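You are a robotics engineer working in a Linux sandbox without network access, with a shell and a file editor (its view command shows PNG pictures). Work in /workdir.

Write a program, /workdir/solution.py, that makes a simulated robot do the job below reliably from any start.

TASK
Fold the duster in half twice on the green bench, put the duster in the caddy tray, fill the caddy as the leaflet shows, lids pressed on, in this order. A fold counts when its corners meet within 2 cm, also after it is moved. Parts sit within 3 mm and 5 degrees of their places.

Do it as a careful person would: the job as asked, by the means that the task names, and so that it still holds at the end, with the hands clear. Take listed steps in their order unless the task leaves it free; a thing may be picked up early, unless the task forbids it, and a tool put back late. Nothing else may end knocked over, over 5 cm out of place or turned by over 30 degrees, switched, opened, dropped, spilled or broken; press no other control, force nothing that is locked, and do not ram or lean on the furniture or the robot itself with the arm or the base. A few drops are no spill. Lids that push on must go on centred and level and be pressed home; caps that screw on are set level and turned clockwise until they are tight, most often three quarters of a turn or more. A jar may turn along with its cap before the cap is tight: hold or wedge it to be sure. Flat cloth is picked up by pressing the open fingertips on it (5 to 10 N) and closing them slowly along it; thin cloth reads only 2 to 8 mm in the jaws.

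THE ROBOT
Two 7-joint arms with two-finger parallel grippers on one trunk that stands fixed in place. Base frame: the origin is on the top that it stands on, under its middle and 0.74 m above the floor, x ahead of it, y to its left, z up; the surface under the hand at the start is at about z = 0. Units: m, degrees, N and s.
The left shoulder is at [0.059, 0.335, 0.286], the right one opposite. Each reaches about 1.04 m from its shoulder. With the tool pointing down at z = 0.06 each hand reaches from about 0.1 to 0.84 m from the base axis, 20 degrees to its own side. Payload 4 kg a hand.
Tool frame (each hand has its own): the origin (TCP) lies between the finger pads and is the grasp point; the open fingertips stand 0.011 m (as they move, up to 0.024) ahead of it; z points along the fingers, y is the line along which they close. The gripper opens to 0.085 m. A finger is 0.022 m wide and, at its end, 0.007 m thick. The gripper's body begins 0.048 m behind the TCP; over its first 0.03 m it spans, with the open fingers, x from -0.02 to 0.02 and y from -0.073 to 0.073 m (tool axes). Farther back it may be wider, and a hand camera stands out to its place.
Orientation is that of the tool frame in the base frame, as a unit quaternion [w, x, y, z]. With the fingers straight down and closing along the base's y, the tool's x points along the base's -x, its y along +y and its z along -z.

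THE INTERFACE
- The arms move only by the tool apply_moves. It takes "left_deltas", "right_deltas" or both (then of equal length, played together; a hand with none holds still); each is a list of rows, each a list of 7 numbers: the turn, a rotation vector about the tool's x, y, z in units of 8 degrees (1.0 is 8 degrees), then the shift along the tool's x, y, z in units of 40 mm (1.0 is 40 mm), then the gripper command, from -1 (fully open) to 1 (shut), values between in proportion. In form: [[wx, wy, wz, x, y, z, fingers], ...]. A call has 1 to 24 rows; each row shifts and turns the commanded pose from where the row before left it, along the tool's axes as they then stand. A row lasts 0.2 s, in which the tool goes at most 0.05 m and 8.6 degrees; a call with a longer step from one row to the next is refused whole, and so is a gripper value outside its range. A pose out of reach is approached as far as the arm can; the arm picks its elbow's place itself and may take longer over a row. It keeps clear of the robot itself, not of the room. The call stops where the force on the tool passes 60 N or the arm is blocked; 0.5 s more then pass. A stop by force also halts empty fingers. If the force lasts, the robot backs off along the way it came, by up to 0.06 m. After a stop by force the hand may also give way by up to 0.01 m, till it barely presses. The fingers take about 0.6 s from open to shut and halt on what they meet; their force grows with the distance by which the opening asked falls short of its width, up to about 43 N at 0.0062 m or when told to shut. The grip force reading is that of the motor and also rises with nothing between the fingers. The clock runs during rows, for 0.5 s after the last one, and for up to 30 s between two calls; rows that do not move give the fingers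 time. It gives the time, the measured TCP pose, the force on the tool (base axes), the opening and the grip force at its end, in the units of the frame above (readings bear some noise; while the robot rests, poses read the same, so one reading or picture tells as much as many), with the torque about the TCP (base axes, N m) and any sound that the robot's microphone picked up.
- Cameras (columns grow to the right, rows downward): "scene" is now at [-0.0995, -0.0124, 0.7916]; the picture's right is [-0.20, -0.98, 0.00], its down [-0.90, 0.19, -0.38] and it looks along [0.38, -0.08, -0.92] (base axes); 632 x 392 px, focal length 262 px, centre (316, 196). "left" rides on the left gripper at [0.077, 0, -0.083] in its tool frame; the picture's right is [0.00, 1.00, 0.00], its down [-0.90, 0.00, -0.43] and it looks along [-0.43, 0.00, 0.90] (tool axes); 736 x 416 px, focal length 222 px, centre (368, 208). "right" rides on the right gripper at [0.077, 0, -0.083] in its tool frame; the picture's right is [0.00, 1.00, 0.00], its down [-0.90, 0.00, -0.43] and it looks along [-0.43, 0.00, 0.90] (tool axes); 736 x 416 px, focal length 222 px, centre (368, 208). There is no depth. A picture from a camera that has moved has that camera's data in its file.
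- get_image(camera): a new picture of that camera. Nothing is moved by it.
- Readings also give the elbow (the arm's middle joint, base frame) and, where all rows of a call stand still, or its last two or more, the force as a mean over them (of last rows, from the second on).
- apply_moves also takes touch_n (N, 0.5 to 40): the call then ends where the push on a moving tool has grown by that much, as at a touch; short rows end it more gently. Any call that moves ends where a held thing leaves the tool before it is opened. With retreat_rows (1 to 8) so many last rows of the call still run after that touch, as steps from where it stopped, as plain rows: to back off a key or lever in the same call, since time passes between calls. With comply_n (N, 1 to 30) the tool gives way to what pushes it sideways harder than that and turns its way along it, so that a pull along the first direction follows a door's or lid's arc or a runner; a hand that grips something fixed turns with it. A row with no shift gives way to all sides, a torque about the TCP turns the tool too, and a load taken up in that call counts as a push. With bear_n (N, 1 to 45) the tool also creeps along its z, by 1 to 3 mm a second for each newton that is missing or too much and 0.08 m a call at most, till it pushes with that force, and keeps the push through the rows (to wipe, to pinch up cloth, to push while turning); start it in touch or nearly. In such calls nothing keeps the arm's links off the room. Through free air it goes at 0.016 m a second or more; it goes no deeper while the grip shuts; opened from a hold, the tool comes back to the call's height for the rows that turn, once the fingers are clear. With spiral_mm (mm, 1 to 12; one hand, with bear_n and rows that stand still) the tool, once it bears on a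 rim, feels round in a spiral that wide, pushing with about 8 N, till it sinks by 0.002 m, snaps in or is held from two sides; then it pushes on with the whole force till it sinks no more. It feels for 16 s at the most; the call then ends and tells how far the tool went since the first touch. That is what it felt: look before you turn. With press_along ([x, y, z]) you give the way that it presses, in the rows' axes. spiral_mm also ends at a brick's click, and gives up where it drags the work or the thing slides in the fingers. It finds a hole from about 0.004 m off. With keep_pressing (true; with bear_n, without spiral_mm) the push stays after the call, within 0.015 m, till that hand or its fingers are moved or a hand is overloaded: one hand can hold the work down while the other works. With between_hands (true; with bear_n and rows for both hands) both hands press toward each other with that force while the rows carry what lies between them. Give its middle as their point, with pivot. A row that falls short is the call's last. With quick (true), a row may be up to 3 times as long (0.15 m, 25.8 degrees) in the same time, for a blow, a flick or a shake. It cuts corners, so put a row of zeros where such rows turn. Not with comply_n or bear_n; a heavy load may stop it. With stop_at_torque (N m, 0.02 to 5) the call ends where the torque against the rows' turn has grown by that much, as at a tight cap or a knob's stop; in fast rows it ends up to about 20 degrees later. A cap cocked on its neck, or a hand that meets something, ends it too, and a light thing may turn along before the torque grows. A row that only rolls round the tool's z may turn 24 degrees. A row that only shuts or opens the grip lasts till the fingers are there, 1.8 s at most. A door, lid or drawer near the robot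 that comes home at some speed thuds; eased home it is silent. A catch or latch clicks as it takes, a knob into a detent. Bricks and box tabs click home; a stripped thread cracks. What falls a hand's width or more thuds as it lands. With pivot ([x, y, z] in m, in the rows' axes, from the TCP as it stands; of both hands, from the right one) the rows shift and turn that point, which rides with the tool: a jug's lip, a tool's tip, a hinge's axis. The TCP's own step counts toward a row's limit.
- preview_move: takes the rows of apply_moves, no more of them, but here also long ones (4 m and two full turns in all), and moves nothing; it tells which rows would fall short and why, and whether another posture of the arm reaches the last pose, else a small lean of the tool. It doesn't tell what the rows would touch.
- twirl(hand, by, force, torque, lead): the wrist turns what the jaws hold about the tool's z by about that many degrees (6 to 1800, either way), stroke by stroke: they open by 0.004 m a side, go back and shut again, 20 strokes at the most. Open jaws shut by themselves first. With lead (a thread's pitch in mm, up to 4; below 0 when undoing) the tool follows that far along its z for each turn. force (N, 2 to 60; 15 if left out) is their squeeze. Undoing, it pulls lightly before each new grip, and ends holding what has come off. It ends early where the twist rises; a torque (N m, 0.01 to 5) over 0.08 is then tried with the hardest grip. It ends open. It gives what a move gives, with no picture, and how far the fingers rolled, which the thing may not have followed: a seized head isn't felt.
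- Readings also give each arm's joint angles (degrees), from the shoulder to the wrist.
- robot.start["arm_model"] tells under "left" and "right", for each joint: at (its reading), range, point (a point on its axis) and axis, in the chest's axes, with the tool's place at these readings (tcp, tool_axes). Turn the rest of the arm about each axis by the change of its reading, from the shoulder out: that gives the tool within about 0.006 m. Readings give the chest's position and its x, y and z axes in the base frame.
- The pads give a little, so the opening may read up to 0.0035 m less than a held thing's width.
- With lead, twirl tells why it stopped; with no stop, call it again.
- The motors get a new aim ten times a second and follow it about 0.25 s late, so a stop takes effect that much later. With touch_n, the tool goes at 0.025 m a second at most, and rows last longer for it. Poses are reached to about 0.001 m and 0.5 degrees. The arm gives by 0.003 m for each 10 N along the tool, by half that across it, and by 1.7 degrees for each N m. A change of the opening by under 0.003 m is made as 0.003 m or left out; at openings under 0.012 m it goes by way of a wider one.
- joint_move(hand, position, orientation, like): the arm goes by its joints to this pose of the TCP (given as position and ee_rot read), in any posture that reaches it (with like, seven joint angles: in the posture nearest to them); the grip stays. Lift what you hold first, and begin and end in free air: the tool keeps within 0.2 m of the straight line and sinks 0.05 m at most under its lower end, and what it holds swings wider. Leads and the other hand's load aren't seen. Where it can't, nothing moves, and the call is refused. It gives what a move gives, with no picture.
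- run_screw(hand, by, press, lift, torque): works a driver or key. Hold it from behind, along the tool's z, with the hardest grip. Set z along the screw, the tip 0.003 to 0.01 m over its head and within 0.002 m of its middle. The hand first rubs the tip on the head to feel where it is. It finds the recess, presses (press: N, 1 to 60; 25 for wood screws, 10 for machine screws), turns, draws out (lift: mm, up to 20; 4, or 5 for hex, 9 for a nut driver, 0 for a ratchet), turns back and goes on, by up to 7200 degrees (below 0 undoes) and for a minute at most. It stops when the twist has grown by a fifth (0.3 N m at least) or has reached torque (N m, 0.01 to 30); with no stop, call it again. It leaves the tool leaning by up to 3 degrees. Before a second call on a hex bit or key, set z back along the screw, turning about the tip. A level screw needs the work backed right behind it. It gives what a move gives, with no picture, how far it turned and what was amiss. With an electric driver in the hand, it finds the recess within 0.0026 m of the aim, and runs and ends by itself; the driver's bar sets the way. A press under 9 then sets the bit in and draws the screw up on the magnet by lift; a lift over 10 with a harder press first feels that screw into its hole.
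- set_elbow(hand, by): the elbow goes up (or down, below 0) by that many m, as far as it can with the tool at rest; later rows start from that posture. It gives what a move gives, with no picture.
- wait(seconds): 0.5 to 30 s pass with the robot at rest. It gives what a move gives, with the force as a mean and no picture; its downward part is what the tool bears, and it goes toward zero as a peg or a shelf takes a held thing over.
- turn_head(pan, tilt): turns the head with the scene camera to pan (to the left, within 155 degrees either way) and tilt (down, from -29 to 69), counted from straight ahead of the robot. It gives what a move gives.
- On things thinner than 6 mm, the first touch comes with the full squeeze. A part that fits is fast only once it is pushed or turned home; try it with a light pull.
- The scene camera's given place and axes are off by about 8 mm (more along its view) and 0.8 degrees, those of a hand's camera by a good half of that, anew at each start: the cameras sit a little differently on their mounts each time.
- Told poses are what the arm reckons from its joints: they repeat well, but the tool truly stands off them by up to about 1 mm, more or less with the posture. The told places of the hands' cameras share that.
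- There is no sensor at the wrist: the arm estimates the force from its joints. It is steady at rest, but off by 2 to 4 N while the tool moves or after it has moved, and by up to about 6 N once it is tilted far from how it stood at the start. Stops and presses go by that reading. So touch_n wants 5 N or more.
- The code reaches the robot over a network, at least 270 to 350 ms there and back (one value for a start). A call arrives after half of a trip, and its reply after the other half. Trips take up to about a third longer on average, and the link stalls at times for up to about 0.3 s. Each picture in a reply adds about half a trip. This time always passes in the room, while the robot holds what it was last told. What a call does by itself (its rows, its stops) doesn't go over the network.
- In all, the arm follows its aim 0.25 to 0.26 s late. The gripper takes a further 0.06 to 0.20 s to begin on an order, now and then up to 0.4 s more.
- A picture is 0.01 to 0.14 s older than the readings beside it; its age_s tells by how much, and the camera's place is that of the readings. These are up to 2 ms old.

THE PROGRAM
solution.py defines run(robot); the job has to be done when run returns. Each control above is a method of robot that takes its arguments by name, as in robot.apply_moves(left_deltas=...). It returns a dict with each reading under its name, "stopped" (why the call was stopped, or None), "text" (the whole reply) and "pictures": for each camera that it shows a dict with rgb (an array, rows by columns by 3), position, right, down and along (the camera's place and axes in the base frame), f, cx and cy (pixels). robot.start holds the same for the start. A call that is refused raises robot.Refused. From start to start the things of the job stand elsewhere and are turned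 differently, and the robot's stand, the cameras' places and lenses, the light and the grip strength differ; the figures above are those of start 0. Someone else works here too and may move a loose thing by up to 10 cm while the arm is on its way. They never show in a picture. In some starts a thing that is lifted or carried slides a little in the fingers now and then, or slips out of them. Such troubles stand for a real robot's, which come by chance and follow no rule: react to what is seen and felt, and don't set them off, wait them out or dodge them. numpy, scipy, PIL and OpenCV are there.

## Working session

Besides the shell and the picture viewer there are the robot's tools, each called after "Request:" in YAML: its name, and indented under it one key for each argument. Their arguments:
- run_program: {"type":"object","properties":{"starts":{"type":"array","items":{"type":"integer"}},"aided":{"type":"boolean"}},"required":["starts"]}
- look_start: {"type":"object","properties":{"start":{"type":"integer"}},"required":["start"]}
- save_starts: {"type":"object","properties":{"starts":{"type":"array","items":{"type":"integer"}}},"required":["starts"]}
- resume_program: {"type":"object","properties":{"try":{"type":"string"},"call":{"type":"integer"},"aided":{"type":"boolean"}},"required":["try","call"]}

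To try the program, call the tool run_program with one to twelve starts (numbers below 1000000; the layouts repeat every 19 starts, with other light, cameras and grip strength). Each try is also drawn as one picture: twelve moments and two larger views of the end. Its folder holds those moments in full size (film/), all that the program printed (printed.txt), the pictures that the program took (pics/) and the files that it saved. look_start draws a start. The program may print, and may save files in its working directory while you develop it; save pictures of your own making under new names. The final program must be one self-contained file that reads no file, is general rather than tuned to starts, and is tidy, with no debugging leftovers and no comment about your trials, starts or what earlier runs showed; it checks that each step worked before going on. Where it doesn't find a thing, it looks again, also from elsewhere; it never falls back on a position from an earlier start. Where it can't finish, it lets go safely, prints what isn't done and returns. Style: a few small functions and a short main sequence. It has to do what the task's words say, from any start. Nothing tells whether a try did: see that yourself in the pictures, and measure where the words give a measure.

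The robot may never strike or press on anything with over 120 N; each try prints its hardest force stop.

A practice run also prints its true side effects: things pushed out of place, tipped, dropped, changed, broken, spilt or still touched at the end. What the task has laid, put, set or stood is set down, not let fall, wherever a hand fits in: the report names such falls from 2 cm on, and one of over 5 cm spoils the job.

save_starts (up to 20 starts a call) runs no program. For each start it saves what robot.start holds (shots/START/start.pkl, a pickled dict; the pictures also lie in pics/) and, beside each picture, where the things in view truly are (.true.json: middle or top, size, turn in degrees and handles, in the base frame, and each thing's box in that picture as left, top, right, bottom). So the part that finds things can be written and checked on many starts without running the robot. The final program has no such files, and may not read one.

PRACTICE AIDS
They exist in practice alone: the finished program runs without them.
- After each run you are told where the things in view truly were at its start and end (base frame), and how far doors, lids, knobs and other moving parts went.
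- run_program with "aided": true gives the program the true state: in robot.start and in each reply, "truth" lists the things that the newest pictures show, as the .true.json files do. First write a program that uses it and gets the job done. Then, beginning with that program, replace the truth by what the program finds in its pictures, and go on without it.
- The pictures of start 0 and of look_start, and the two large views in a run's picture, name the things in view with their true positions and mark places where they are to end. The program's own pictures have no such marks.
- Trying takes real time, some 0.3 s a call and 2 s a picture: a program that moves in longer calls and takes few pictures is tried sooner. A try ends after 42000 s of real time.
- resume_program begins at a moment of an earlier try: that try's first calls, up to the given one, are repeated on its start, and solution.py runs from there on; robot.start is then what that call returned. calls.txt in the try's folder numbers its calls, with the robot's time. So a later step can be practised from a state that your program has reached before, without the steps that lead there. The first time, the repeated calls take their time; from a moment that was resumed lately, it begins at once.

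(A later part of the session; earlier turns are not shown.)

```bash
cd /workdir && ls && wc -l src/*.py && cat src/85_cloth.py
```

```text
__pycache__
calls.pkl
dev
pics
runs
shots
solution.py
src
start0
v
   119 src/10_geom.py
   117 src/20_arm.py
   247 src/30_rig.py
   122 src/40_see.py
   141 src/45_shape.py
    82 src/50_caddy.py
   156 src/55_parts.py
   151 src/60_plan.py
   151 src/70_fill.py
   185 src/80_cloth_see.py
   404 src/85_cloth.py
    66 src/90_main.py
  1941 total


# ---------------------------------------------------------------- handling the duster

TRAY = np.array([0, 0.079, 0.018])    # the middle of the tray's floor on the caddy


def beside(rig, x, y):
    """A place on the bench: x ahead of the robot, y to the left of the caddy's middle."""
    return np.array([x, rig.room.board[1, 3] + y, 0])


def over_tray(rig, points):
    return (np.abs(apply(inv(rig.room.caddy), points) - TRAY)[..., :2] < 0.108).all()


def stand_back(rig, y):
    rig.travel("right", pose(apply(rig.room.board, (-0.04, y, 0.2)), downward(-120)))


def stand_aside(rig):
    rig.travel("left", pose(beside(rig, 0.42, 0.5) + 0.25 * Z, downward(250, 25)))


def overview(rig, middle):
    """Look at the whole duster from two places above it."""
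    stand_back(rig, min(0.05, middle[1] - rig.room.board[1, 3] - 0.33))
    rig.jaws({"left": FULL_OPEN})
    for _ in range(3):
        spots = [level(middle, 0.25) + (-0.025, y, 0) for y in (-0.06, 0.06)]
        pictures = []
        for spot in sorted(spots, key=lambda spot: norm(spot - rig.tool("left")[:3, 3])):
            rig.travel("left", pose(spot.clip((0.3, -1, 0), (0.48, 1, 1)), downward(200, -15)))
            pictures.append(look(rig, "left"))
        view = TopView(pictures, middle)
        if over_tray(rig, view.middle):
            view = TopView(pictures, middle, height=0.022)
        if view.whole:
            return view
        middle = view.middle
    raise Trouble("the duster is partly hidden")


def holding(rig, holds, square=False):
    """Poses for a series of holds. The hands keep their slants, so they do not twist the cloth that they grip."""
    stances, shortfall = rig.stances(holds, square)
    if shortfall > 0.015:
        raise NoRoom("the hands have no room there")
    return stances


def upright(rig, tips, yaws, square=False):
    """The poses that put the fingertips of the left hand, or of both, on these points from above."""
    return holding(rig, [{hand: (tip, yaw, 0, 0) for hand, tip, yaw in zip(HANDS, tips, yaws)}], square)[0]


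def abreast(middle, height, line, close, tilt=0):
    """A hold for both hands at the ends of a line from the right one to the left one. Close together, both cameras stand outside.

    A tilt moves the wrists to the right of that line."""
    left, right = level(middle, height) + np.outer([0.5, -0.5], line)
    if close:
        return {"left": (left, bearing(line) + 180, 6, -tilt), "right": (right, bearing(line), 6, tilt)}
    return {"left": (left, bearing(line) + 180, 3, -tilt), "right": (right, bearing(line) + 180, -3, -tilt)}


def tips_of(rig, hands=HANDS):
    return np.array([apply(rig.tool(h), Z * fingertip(0)) for h in hands])


def carry(rig, stances, speed=0.1):
    """Move through these poses, and make sure that the cloth is still held."""
    rig.glide({h: [s[h] for s in stances] for h in stances[0]}, speed)
    if min(rig.width(h) for h in stances[0]) < 0.0008:
        raise Trouble("the duster is not in the fingers")


def come_down(rig, view, grips, onward, opening):
    """Bring the fingertips down on the cloth, unless it has moved since it was seen."""
    low = {h: shifted(f, Z * (0.005 + 0.011 * abs(f[2, 0]))) for h, f in grips.items()}
    rig.jaws(dict.fromkeys(grips, min(opening, 0.025)))
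    apart = {h: 0.03 * unit(level(f[:3, 3] - np.mean(list(grips.values()), axis=0)[:3, 3])) for h, f in grips.items()}
    rig.line_up({h: [shifted(low[h], 0.05 * Z + apart[h]), low[h], *(s[h] for s in onward)] for h in grips})
    hand = min(grips)
    close = TopView([look(rig, hand)], apply(grips[hand], Z * fingertip(0)), 0.04)
    agreement = np.mean((view.at(view.mask, close.points(np.argwhere(close.seen))) > 0.5) == close.mask[close.seen])
    log('  agree', round(agreement, 2))
    if agreement < 0.75:
        raise Trouble("the duster has moved")
    rig.jaws(dict.fromkeys(grips, opening))
    rig.glide({h: [low[h] @ pose(Z * (fingertip(0) - fingertip(opening)))] for h in grips}, 0.08)


def rub(rig, hands, opening, force, goals=None):
    """Press the fingertips on the cloth and close or open them slowly along it; the hands may meanwhile move to given poses."""
    start, count = rig.command(hands[0]), round(abs(rig.opening[hands[0]] - opening) / 0.0045)
    rig.opening.update(dict.fromkeys(hands, opening))
    rows = {h: np.c_[np.zeros((count + 4, 6)), np.pad(np.linspace(start, rig.command(h), count), (3, 1), "edge")] for h in hands}
    for hand in goals or ():
        move = inv(rig.tool(hand)) @ goals[hand]
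        rows[hand][4:-1, :6] = np.r_[Rotation.from_matrix(move[:3, :3]).as_rotvec(degrees=True) / 8, move[:3, 3] / 0.04] / (count - 1)
    with suppress(Slipped):    # layers that shift between the fingers
        rig.play(rows, bear_n=force)


def shut_on(rig, hands, force, goals=None):
    rub(rig, hands, 0, force, goals)
    rig.play(dict.fromkeys(hands, [[0] * 6 + [1]]))
    log('  shut', rig.robot.n, [(rig.width(h), round(angle_between(rig.tool(h)[:3, 2], -Z))) for h in hands])
    if min(rig.width(h) for h in hands) < 0.0008:
        raise Trouble("the fingers closed on nothing")


def on_top(rig, hands, force):
    """The reading at which hands that now touch nothing will press with this force."""
    return force + max(0, *(-rig.force(h) @ rig.tool(h)[:3, 2] for h in hands))


def pinch(rig, view, grips, onward):
    """Bring the open fingertips down to the cloth and take hold of it."""
    come_down(rig, view, grips, onward, 0.045)
    shut_on(rig, list(grips), 8)
    cnote(rig, 'pinched', grips)


def release(rig, stances, opening=0.016):
    """Open the fingers a little and move them off the cloth through these poses."""
    rig.jaws(dict.fromkeys(stances[0], opening), 3)
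    try:
        rig.glide({h: [s[h] for s in stances] for h in stances[0]}, 0.05)
    except Slipped:    # cloth that still leant on a finger
        rig.glide({h: [s[h] for s in stances[-2:]] for h in stances[0]}, 0.05)


def stepped(stance, *steps):
    return [{hand: shifted(frame, step) for hand, frame in stance.items()} for step in steps]


def drag_along(rig, view, spot, goal):
    """Press the shut fingertips on the cloth and draw it along the bench."""
    yaw = (bearing(spot - view.middle) - 35) % 180 + 125
    start, end = (upright(rig, [level(p, 0.001)], [yaw]) for p in (spot, goal))
    come_down(rig, view, start, [end], 0)
    rig.play({"left": [[0] * 6 + [1]] * 6}, bear_n=8)
    rig.glide({"left": [end["left"]]}, 0.09, bear_n=8)
    cnote(rig, 'slid', ['left'])
    rig.glide({"left": [shifted(rig.tool("left"), 0.07 * Z)]}, 0.08)
    return level(goal) + 0.13 * unit(level(view.middle - goal))


def draw_out(rig, view):
    """Draw the duster along by a corner, which pulls out what lies loose. A heap is drawn away from the robot."""
    moves = []
    for goal in (beside(rig, *place) for place in ((0.65, 0.35), (0.65, 0.56), (0.28, 0.56), (0.26, 0.35), (0.28, 0.23), (0.42, 0.23))):
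        furthest = view.corner_towards(unit(level(goal - view.middle)))
        for corner, worth in [(c, 1 + 0.6 * c.hemmed) for c in view.corners] + [(furthest, 0.3)]:
            way = level(goal - corner.point)
            outward = np.interp(angle_between(way, corner.point - view.middle), [50 + 30 * view.heaped, 90], [1, 0])
            gain = 50 + np.maximum(-view.folds() @ unit(way), 0).sum() + 300 * view.heaped * unit(way)[0]
            moves.append((worth * outward * gain * min(norm(way), 0.24), corner, goal))
    for _, corner, goal in sorted(moves, key=lambda move: -move[0])[:12]:
        spot = corner.point + 0.014 * unit(corner.sides.sum(axis=0))
        if ground(rig, spot[None])[0] == 0:
            with suppress(NoRoom):
                log('  drag', mm(corner.point[:2] - beside(rig, 0, 0)[:2]), mm(goal[:2] - beside(rig, 0, 0)[:2]))
                return drag_along(rig, view, spot, goal)
    raise NoRoom("the duster is out of reach")


def hang(rig, view):
    """Lift the duster where the fingers have most room, till it falls open, and trail it onto the bench."""
    spots = view.points(np.argwhere(grown(view.mask, -12))[::50])
    spot = spots[np.argmax(rig.gaps(spots[:, None] * [1, 1, 0] + 0.05 * Z, 0).clip(max=0.045) - 0.02 * norm(beside(rig, 0.3, 0.4) - spots))]
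    spot = level(spot, ground(rig, spot[None])[0] + 0.04)
    trail = [(beside(rig, x, 0.42) + z * Z, 270, 0, 0) for x, z in ((0.28, 0.38), (0.29, 0.33), (0.54, 0.04), (0.57, 0.012))]
    above, *moves = (holding(rig, [{"left": hold}])[0] for hold in [(spot, 200, 0, 0), (level(spot, 0.15), 200, 0, 0), *trail])
    rig.jaws({"left": 0.035})
    rig.travel("left", above["left"], *(move["left"] for move in moves))
    rig.glide({"left": [shifted(above["left"], -0.055 * Z)]}, 0.015, touch_n=6)
    shut_on(rig, ["left"], 7)
    log('ACT H' + mm([rig.width('left') * 10]))
    carry(rig, moves[:2], 0.15)
    carry(rig, moves[2:], 0.12)
    release(rig, stepped(moves[-1], 0.06 * Z), 0.025)
    return beside(rig, 0.44, 0.42)


def edge_pairs(view, fussy):
    """Pairs of corners or of other points on one edge, for the left and the right hand. The best come first."""
    ends, pairs = [c for c in view.corners if c.hemmed], []
    least = 35 if fussy and view.area > 0.6 * SIDE ** 2 else -10    # spreading it sideways as well would crease it both ways
    if not (fussy and view.heaped):
        ends += view.hem_ends()
    for left, right in itertools.permutations(ends, 2):
        line, whole = left.point - right.point, left.hemmed and right.hemmed
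        (a, a_in), (b, b_in) = left.sides_by(-line), right.sides_by(line)
        if (0.115 + 0.015 * fussy < norm(line) < 0.31 and least < bearing(line) < 150 and max(angle_between([a, -b], -line)) < 40
                and a_in @ b_in > 0 and (whole or view.one_hem(left.point, right.point))):
            if (plain := view.plain(left, a, a_in) and view.plain(right, b, b_in)) or not fussy:
                pairs.append((abs(bearing(line) - 90) / 100 - 0.2 * a_in[0] - 2 * plain - whole - 6 * norm(line), left, right))
    return [pair[1:] for pair in sorted(pairs, key=lambda pair: pair[0])[:10]]


def stretch(rig, held, widest):
    """Part the hands until the cloth between them is taut; gives a span that is just short of that."""
    if not rig.glide({h: [frame] for h, frame in held(widest).items()}, 0.02, touch_n=7):
        return widest
    span = norm(np.subtract(*tips_of(rig))) - 0.008
    carry(rig, [held(span)])
    return span


def smooth_out(rig, way):
    """Open the pinches on the bench, so that the fingertips wipe them flat."""
    rub(rig, HANDS, 0.045, on_top(rig, HANDS, 4), {h: shifted(rig.tool(h), 0.022 * way) for h in HANDS})
    with suppress(Slipped):
        rig.glide({h: [shifted(rig.tool(h), 0.02 * Z)] for h in HANDS}, 0.05)
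    rig.glide({h: [raised(rig.tool(h), 0.085)] for h in HANDS}, 0.08)


def spread(rig, view, left, right):
    """Hang the duster up by two points near one edge, and lay it out flat. At the end the hands go back, so that the edge falls forward."""
    line = left.point - right.point
    sides = np.array([left.sides_by(-line), right.sides_by(line)])
    tips = np.array([level(left.point), level(right.point)]) + 0.02 * sides[:, 0] + 0.045 * sides[:, 1]
    whole, close, first = left.hemmed and right.hemmed, norm(tips[0] - tips[1]) < 0.125, norm(tips[0] - tips[1])
    first, widest = np.clip(first, 0.15 * whole, 0.244), 0.244
    yaws = np.array([bearing(line) + (bearing(side) - bearing(line) + 90) % 180 + 90 for side in sides[:, 0]]) - [0, 180 * close]
    way = heading(5) * np.sign(np.cross(line, sides[:, 1].sum(axis=0))[2])
    start = np.minimum(beside(rig, 0.44, 0.455), (1, 0.305, 0)) - 0.195 * way

    def held(span, *path):
        return holding(rig, [abreast(start + gone * way, height, span * heading(95), close) for gone, height in path], square=len(path) > 1)

    def top(span):
        return held(span, (0, 0.282))[0]

    def down(span):
        return [*(held(span, point)[0] for point in ((0.005, 0.242), (0.04, 0.217), (0.08, 0.187))),
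                *held(span, (0.235, 0.055), (0.275, 0.042), (0.272, 0.03), (0.247, 0.006), (0.269, 0.006))]

    midway = holding(rig, [abreast((tips.mean(axis=0) + start) / 2, 0.19, first * unit(unit(line) + Y), close)])[0]
    up = [upright(rig, tips + 0.04 * Z, yaws), midway, top(first)]
    onward = [*up, top(widest), *down(widest)]
    pinch(rig, view, upright(rig, tips, yaws, square=True), onward)
    log('ACT', ('S' if whole else f's{first * 100:.0f}') + f"{'+' if way[0] > 0 else '-'}" + mm([rig.width(h) * 10 for h in HANDS]))
    carry(rig, up, 0.12)
    span = stretch(rig, top, widest) if first < widest - 0.01 else widest
    cnote(rig, f'up {first:.3f} {span:.3f} {way[0]:.0f}', HANDS)
    carry(rig, down(span)[:-1])
    smooth_out(rig, way)
    return start + 0.2 * way


def halving(rig, tips, end, angle):
    """Poses that grip the cloth at both ends of a line across its middle, lift it, lay it down on its side, and leave it.

    It lands at a slant and is dragged to its end, so that its layers stay taut."""
    middle, line, back = tips.mean(axis=0), tips[0] - tips[1], heading(angle + 90)
    start, close, turned = end + 0.19 * back, norm(line) < 0.135, norm(line) * heading(angle)
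    trail = (0.19, 0.165, 17), (0.18, 0.142, 17), (0.125, 0.12, 17), (0.095, 0.096, 25), (0.04, 0.04, 35), (0, 0.013, 35)
    path = [(middle, 0, line, 0), (middle, 0.05, line, 0), ((middle + start) / 2, 0.17, line, 8),
            (start, 0.17, norm(line) * unit(line + turned), 17), *((end + left * back, height, turned, tilt) for left, height, tilt in trail)]
    grips, *moves = holding(rig, [abreast(*place, close, tilt) for *place, tilt in path], square=True)
    log('  leans', [round(np.degrees(np.arcsin(f[:3, 2] @ unit(line)))) for f in grips.values()])
    return grips, moves[:4], moves[4:], stepped(moves[-1], -0.022 * back, 0.02 * Z - 0.022 * back, 0.06 * Z)


def lay(rig, up, down, off):
    carry(rig, up)
    cnote(rig, 'hung', HANDS)
    carry(rig, down, 0.08)
    cnote(rig, 'laid', HANDS)
    release(rig, off)


def fold_once(rig, view):
    """Fold the duster in half: pick it up by both ends of its middle line, and lay it down on its side."""
    ends, end = view.middle_line, np.minimum(beside(rig, 0.425, 0.4), (1, 0.243, 0))
    grips, up, down, off = halving(rig, ends + np.outer([-0.02, 0.02], unit(ends[0] - ends[1])), end, 45)
    pinch(rig, view, grips, up + down + off)
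    lay(rig, up, down, off)
    return end + 0.06 * heading(120)


def take_both_layers(rig, grips):
    """Pinch the doubled duster at its crease, and lift that to raise both layers into a ridge for the other hand."""
    for hand, opening, least, forces in (("right", 0.045, 0.0022, (7, 10, 10)), ("left", 0.04, 0.0031, (5, 8, 10))):
        for force in forces:
            rig.jaws({hand: opening})
            if hand == "left":
                for mover, height in (("right", 0.03), ("right", 0.003), ("left", 0.005)):
                    rig.glide({mover: [shifted(grips[mover], height * Z)]}, 0.05)
            shut_on(rig, [hand], force := on_top(rig, [hand], force))
            if rig.width(hand) >= least:
                break
            log('ACT regrip' + hand[0])
            rub(rig, [hand], opening, force)
            rig.glide({hand: [shifted(grips[hand], (0.04 if hand == "left" else 0.006) * Z)]}, 0.05)
        else:
            raise Trouble("the fingers hold only one layer of the duster")
    cnote(rig, 'pinched', HANDS)


def fold_again(rig, view):
    """Fold the doubled duster across."""
    ends = (view.quad + np.roll(view.quad, -1, axis=0))[np.argsort(view.size)[2:]] / 2
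    ends, end = ends[np.argsort(ends @ view.folds().sum(axis=0))], beside(rig, (rig.room.board[0, 3] + 0.39) / 2, 0.31)
    grips, up, down, off = halving(rig, ends + np.outer([-0.025, 0.012], unit(ends[0] - ends[1])), end, 88)
    come_down(rig, view, grips, up + down + off, 0.045)
    rig.glide({"left": [shifted(rig.tool("left"), 0.04 * Z)]}, 0.08)
    take_both_layers(rig, grips)
    lay(rig, up, down, off)
    return end + 0.06 * heading(170)


def stow(rig, view):
    """Draw the folded duster into the tray by the corner at which all its layers are joined."""
    corner = view.quad[np.argmax(view.quad @ view.folds().sum(axis=0))]
    way = unit(level(corner - view.middle))

    def held(point, height, angle, tilt):
        return {"right": (level(point, height), angle + 270, 0, -tilt)}

    path = (-0.1, 0.175, 0.09, -70, 20), (-0.08, 0.072, 0.09, -62, 25), (0.002, 0.031, 0.06, -34, 28), (0.05, 0.022, 0.031, -38, 25)
    grip, shut, *moves = holding(rig, [held(corner - 0.009 * way, 0, bearing(way), 5), held(corner - 0.027 * way, 0.005, bearing(way), 15),
                                       held(corner, 0.03, bearing(way), 15),
                                       *(held(apply(rig.room.caddy, (x, y, 0)), *rest) for x, y, *rest in path)], square=True)
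    off = stepped(moves[-1], 0.008 * heading(-45), 0.012 * heading(-45) + 0.02 * Z, 0.06 * Z)
    stand_aside(rig)
    come_down(rig, view, grip, moves + off, 0.042)
    shut_on(rig, ["right"], 5, shut)
    carry(rig, moves[:3], 0.08)
    carry(rig, moves[3:], 0.07)
    cnote(rig, 'laid', ["right"], 'right')
    release(rig, off)
    return apply(rig.room.caddy, TRAY)


def put_down(rig):
    """Lower whatever the fingers still hold, and let go of it."""
    with suppress(Trouble):
        if hands := [h for h in HANDS if rig.opening[h] == 0 and rig.width(h) > 0.0008]:
            if (drop := tips_of(rig, hands)[:, 2].min() - 0.012) > 0.003:
                rig.glide({h: [shifted(rig.tool(h), -drop * Z)] for h in hands}, 0.025, touch_n=6)
    for hand in HANDS:
        let_go(rig, hand)


def loosen(rig, view, stuck):
    """Get the duster to lie more open than it does. Where the last step was of no use, try other means."""
    if ground(rig, view.middle[None])[0] == 0 and stuck < 2:
        for pair in edge_pairs(view, fussy=not stuck):
            try:
                return spread(rig, view, *pair)
            except NoRoom as why:
                log('ACT n' + str(why)[4:5])
        with suppress(NoRoom):
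            return draw_out(rig, view)
    with suppress(NoRoom):
        return hang(rig, view)
    return draw_out(rig, view)


def advance(rig, view, stuck, fussy):
    """Take the next step with the duster, going by how it lies. Gives where it should be afterwards."""
    if ground(rig, view.middle[None])[0] == 0:
        with suppress(NoRoom):
            if view.layers == 4:
                return stow(rig, view)
            if view.layers == 2:
                return fold_again(rig, view)
            if view.middle_line is not None and sum(corner.hemmed for corner in view.corners) >= 4 * fussy:
                return fold_once(rig, view)
    return loosen(rig, view, stuck)


def spot_duster(rig):
    """Roughly where the duster is, by the head's camera."""
    for pan in (None, 25, -25, 60, -60):
        if pan:
            rig.state = rig.robot.turn_head(pan=pan, tilt=66)
        with suppress(Trouble):
            return TopView([look(rig, "scene")], beside(rig, 0.42, 0.1), 0.65).middle
    raise Trouble("the duster is not in view")


def do_duster(rig, middle):
    """Spread the duster, fold it twice and put it in the tray; what is seen to have gone wrong is done again."""
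    area = stuck = flat = 0
    for _ in range(30):
        try:
            middle, view = None, overview(rig, spot_duster(rig) if middle is None else middle)
            vnote(rig, view)
            if view.layers == 4 and over_tray(rig, view.quad):
                return
            middle, flat = view.middle, flat + (view.middle_line is not None)
            stuck = (stuck + 1) % 3 if area - 0.01 < view.area < min(area + 0.005, 0.65 * SIDE ** 2) else 0
            area, middle = view.area, advance(rig, view, stuck, fussy=flat % 5 != 4)
        except Trouble as trouble:
            log('TROUBLE', trouble)
            print(f"duster: {trouble}; trying again")
            put_down(rig)
    raise Trouble("the duster is not folded and in the tray")
```

```bash
cd /workdir && cat src/80_cloth_see.py
```

```text
# ---------------------------------------------------------------- seeing the duster

SIDE = 0.292
CELL = 0.001


@dataclass
class Corner:
    """A corner of the duster's outline, with the directions of the two sides that leave it."""
    point: np.ndarray
    sides: np.ndarray
    hemmed: bool = False

    def sides_by(self, direction):
        """Its sides, first the hem that runs more nearly in this direction."""
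        return self.sides[np.argsort(-self.sides @ direction)] if self.hemmed else self.sides


class TopView:
    """The duster seen from straight above. What is not at the given height shifts between pictures and drops out."""

    def __init__(self, pictures, middle, reach=0.3, height=0.002):
        steps = np.arange(-reach, reach, CELL)
        self.origin = level(middle, height) - [reach, reach, 0]
        grid = level(middle, height) + np.stack(np.meshgrid(steps, steps, [0], indexing="ij"), -1)[:, :, 0]
        pixels = [p.project(grid) for p in pictures]
        seen = np.array([grown(p.free, -2)[p.cells(px)] for p, px in zip(pictures, pixels)])
        rgb = np.array([sample(cv2.GaussianBlur(p.rgb, (0, 0), 0.5), px) for p, px in zip(pictures, pixels)])
        warmth = np.where(seen, (np.maximum(rgb[..., 0], 1.22 * rgb[..., 1]) + 0.04) / (rgb[..., 2] + 0.04), 9).min(axis=0)
        beside = ndimage.minimum_filter(cv2.blur(warmth, (5, 5)), 13)
        warm = (warmth > np.minimum(1.15 + 0.72 * beside, 2.45)) & grown(grown(warmth > 2.45, -2), 7) & seen.any(axis=0)
        red = rgb @ np.float32([1.67, -2.4, 1.15]) / (rgb[..., 0] + 0.15)    # nothing for any mix of yellow and green
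        found = blobs(grown(grown(warm, -1), 1), 600)
        if not found:
            raise Trouble("the duster is not in view")
        self.mask = ndimage.binary_fill_holes(grown(grown(found[0], 4), -4))
        self.whole = np.pad(seen.any(axis=0)[3:-3, 3:-3], 3)[grown(self.mask, 3)].all()
        self.seen = seen.any(axis=0)
        self.flat_hem = np.where(seen, red, 1).min(axis=0)
        self.any_hem = np.where(seen, red, 0).max(axis=0)
        self.light = np.where(seen, rgb[..., 1] / np.median(rgb[:, self.mask, 1], axis=1)[:, None, None], 9).min(axis=0)
        self.middle = self.points(np.argwhere(self.mask)).mean(axis=0)
        self.area = self.mask.sum() * CELL ** 2
        self.heaped = self.area < 0.35 * SIDE ** 2
        ring = max(cv2.findContours(self.mask.astype(np.uint8), cv2.RETR_EXTERNAL, cv2.CHAIN_APPROX_NONE)[0], key=len)
        ring = ndimage.gaussian_filter1d(self.points(ring[:, 0, ::-1]), 1.5, axis=0, mode="wrap")
        run = np.r_[0, np.cumsum(norm(np.diff(ring, axis=0)))]
        self.outline = np.transpose([np.interp(np.arange(0, run[-1], CELL), run, column) for column in ring.T])

    def points(self, cells):
        return self.origin + np.c_[cells * CELL, np.zeros(len(cells))]

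    def at(self, image, points):
        return sample(image, (points - self.origin)[..., 1::-1] / CELL)

    def corner(self, i, near, far):
        """Where the outline's stretches from near to far cells before and after its point i meet."""
        ends = self.outline[(i + np.array([[near, far], [-near, -far]])) % len(self.outline)]
        sides = unit(ends[:, 1] - ends[:, 0])
        along = np.linalg.lstsq(sides.T * [1, -1], ends[1, 0] - ends[0, 0], rcond=None)[0]
        return Corner(ends[0, 0] + along[0] * sides[0], sides)

    def corner_towards(self, direction):
        return self.corner(np.argmax(self.outline @ direction), 14, 45)

    @cached_property
    def corners(self):
        """The outline's right-angled corners. A hemmed one is a true corner of the cloth that lies flat on the bench."""
        steps = unit(self.outline - np.roll(self.outline, 12, axis=0))
        bend = np.cross(steps, np.roll(steps, -12, axis=0))[:, 2]
        corners, (image, least, share) = [], (self.any_hem, 0.2, 0.5) if self.area > 0.6 * SIDE ** 2 else (self.flat_hem, 0.22, 0.65)
        for i in np.flatnonzero((bend > 0.75) & (bend == ndimage.maximum_filter1d(bend, 25, mode="wrap"))):
            corner = self.corner(i, 5, 19)
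            along, depth = np.meshgrid(np.arange(0.005, 0.02, 0.002), np.arange(0.001, 0.006, 0.001))
            hem = [self.at(image, corner.point + along[..., None] * a + depth[..., None] * b).max(axis=0).mean()
                   for a, b in (corner.sides, corner.sides[::-1])]
            if abs(angle_between(*corner.sides) - 95) < 18 and norm(corner.point - self.outline[i]) < 0.006:
                corners.append(replace(corner, hemmed=min(hem) > max(least, share * max(hem))))
        return corners

    @cached_property
    def quad(self):
        """Where four straight sides fitted to the outline meet: near right, near left, far left and far right."""
        centre, _, angle = cv2.minAreaRect(np.float32(self.outline[:, :2] / CELL))
        local = ((self.outline - level(centre) * CELL) @ turn(Z, (angle + 45) % 90 - 45))[:, :2]
        local /= local.max(axis=0)
        lines = []
        for k, sign in ((1, -1), (0, -1), (1, 1), (0, 1)):
            side = self.outline[(sign * local[:, k] > np.abs(local[:, 1 - k])) & (np.abs(local[:, 1 - k]) < 0.85)]
            dx, dy, x, y = cv2.fitLine(np.float32(side[:, :2] / CELL), cv2.DIST_HUBER, 0, 0.01, 0.01).ravel()
            lines.append(np.cross((x, y, 1), (dx, dy, 0)))
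        meetings = np.cross(lines, np.roll(lines, -1, axis=0))
        return meetings / meetings[:, 2:] * [CELL, CELL, 0]

    @property
    def size(self):
        """The lengths of the near, left, far and right side."""
        return norm(np.roll(self.quad, -1, axis=0) - self.quad)

    @property
    def blunt(self):
        """How much each corner falls short of the straight sides."""
        return norm(self.outline[:, None, :2] - self.quad[:, :2]).min(axis=0)

    @property
    def waviness(self):
        """How far the outline strays from the straight sides, away from the corners."""
        ends = np.roll(self.quad, -1, axis=0)
        off = np.abs(np.cross(unit(ends - self.quad), self.outline[:, None] - ends)[..., 2]).min(axis=1)
        return off[norm(self.outline[:, None] - self.quad).min(axis=1) > 0.03].max(initial=0)

    def hem_depth(self):
        """How far inside the outline a hem lies at most."""
        depth = ndimage.distance_transform_edt(self.mask)[self.any_hem > 0.25]
        return np.sort(np.r_[np.zeros(20), depth])[-20] * CELL

    @cached_property
    def rim(self):
        """For each millimetre of the outline its outward normal, and whether it shows a hem."""
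        normals = np.cross(unit(np.roll(self.outline, -4, axis=0) - np.roll(self.outline, 4, axis=0)), Z)
        hem = np.max([self.at(self.any_hem, self.outline - inset * normals) for inset in np.arange(-0.002, 0.008, 0.001)], axis=0)
        return normals, hem > 0.2

    def folds(self):
        """The normals of those parts of the outline that show no hem."""
        return self.rim[0][~self.rim[1]]

    def hem_ends(self):
        """Where straight stretches of hem begin along the outline, as if the cloth had corners there."""
        normals, hemmed = self.rim
        for sign in (1, -1):
            ahead = (np.arange(len(hemmed))[:, None] + sign * np.arange(40)) % len(hemmed)
            outward = unit(normals[ahead].sum(axis=1))
            straight = (hemmed[ahead] & (angle_between(normals[ahead], outward[:, None]) < 35)).mean(axis=1) > 0.85
            for i in np.flatnonzero(straight & ~np.roll(straight, sign)):
                for j in ahead[i, [16, 36]]:
                    yield Corner(self.outline[j], np.array([sign * np.cross(Z, outward[j]), -outward[j]]))

    def one_hem(self, a, b):
        """Whether the outline runs as one hem, fairly straight, between these two of its points."""
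        i, j = sorted(np.argmin(norm(self.outline - point)) for point in (a, b))
        between = min(self.rim[1][i:j], np.r_[self.rim[1][j:], self.rim[1][:i]], key=len)
        return between.mean() > 0.8 and norm(a - b) > 0.85 * CELL * len(between)

    def plain(self, corner, along, inward):
        """Whether the cloth shows no other edge or fold where a pinch beside a corner would take it."""
        depths = np.arange(0.014, 0.07, 0.002)[:, None]
        patch = corner.point + depths * inward + np.arange(0.014, 0.03, 0.002)[:, None, None] * along
        beyond = corner.point + depths * inward - (0.005 + 0.25 * depths) * along
        shading = self.at(self.light, patch).mean(axis=0)
        return (self.at(self.mask, patch).min() > 0.5 and self.at(self.any_hem, patch).max() < 0.25
                and np.abs(shading[3:] - shading[:-3]).max() < 0.07 and not (corner.hemmed and self.at(self.mask, beyond).any()))

    def flat_from(self, edge, sides):
        """Whether a whole edge lies flat, and the sides that leave it in these directions do so to beyond their middles."""
        along, inward, steps = unit(edge[1] - edge[0]), unit(sides.sum(axis=0)), np.linspace(0, 1, 60)[:, None]

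        def border(image, inset):
            a, b = edge + inset * (inward + [along, -along])
            return self.at(image, np.concatenate([a + 0.165 * steps * sides[0], b + 0.165 * steps * sides[1], a + steps * (b - a)]))

        hem = np.max([border(self.any_hem, inset) for inset in np.arange(-0.003, 0.009, 0.001)], axis=0)
        shading = self.at(self.light, edge[0] + steps * (edge[1] - edge[0]) + np.arange(0.012, 0.11, 0.002)[:, None, None] * inward)
        return (abs(norm(edge[1] - edge[0]) - SIDE) < 0.012 and np.abs(angle_between(sides, along) - 90).max() < 7
                and border(self.mask, 0.008).min() > 0.5 > border(self.mask, -0.008).max() and np.mean(hem > 0.2) > 0.92
                and np.median(np.abs(shading[3:] - shading[:-3]).max(axis=0)) < 0.14)

    @cached_property
    def middle_line(self):
        """The ends of the line for the first fold, if one half of the duster lies flat; else None."""
        for edge, other in (self.quad[[[2, 3], [1, 0]]], self.quad[[[1, 0], [2, 3]]]):
            if self.flat_from(edge, unit(other - edge)):
                return edge + SIDE / 2 * unit(other - edge)
        return None

    @cached_property
    def layers(self):
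        """2 or 4 if the duster lies neatly folded once or twice; else None."""
        for layers, sizes, short in ((2, (1, 1, 2, 2), 0.021), (4, (1, 1, 1, 1), 0.016)):
            if (self.waviness < 0.012 and self.hem_depth() < short
                    and np.abs(np.sort(self.size) - np.multiply(sizes, SIDE / 2) - 0.003).max() < 0.014):
                return layers
        return None
```

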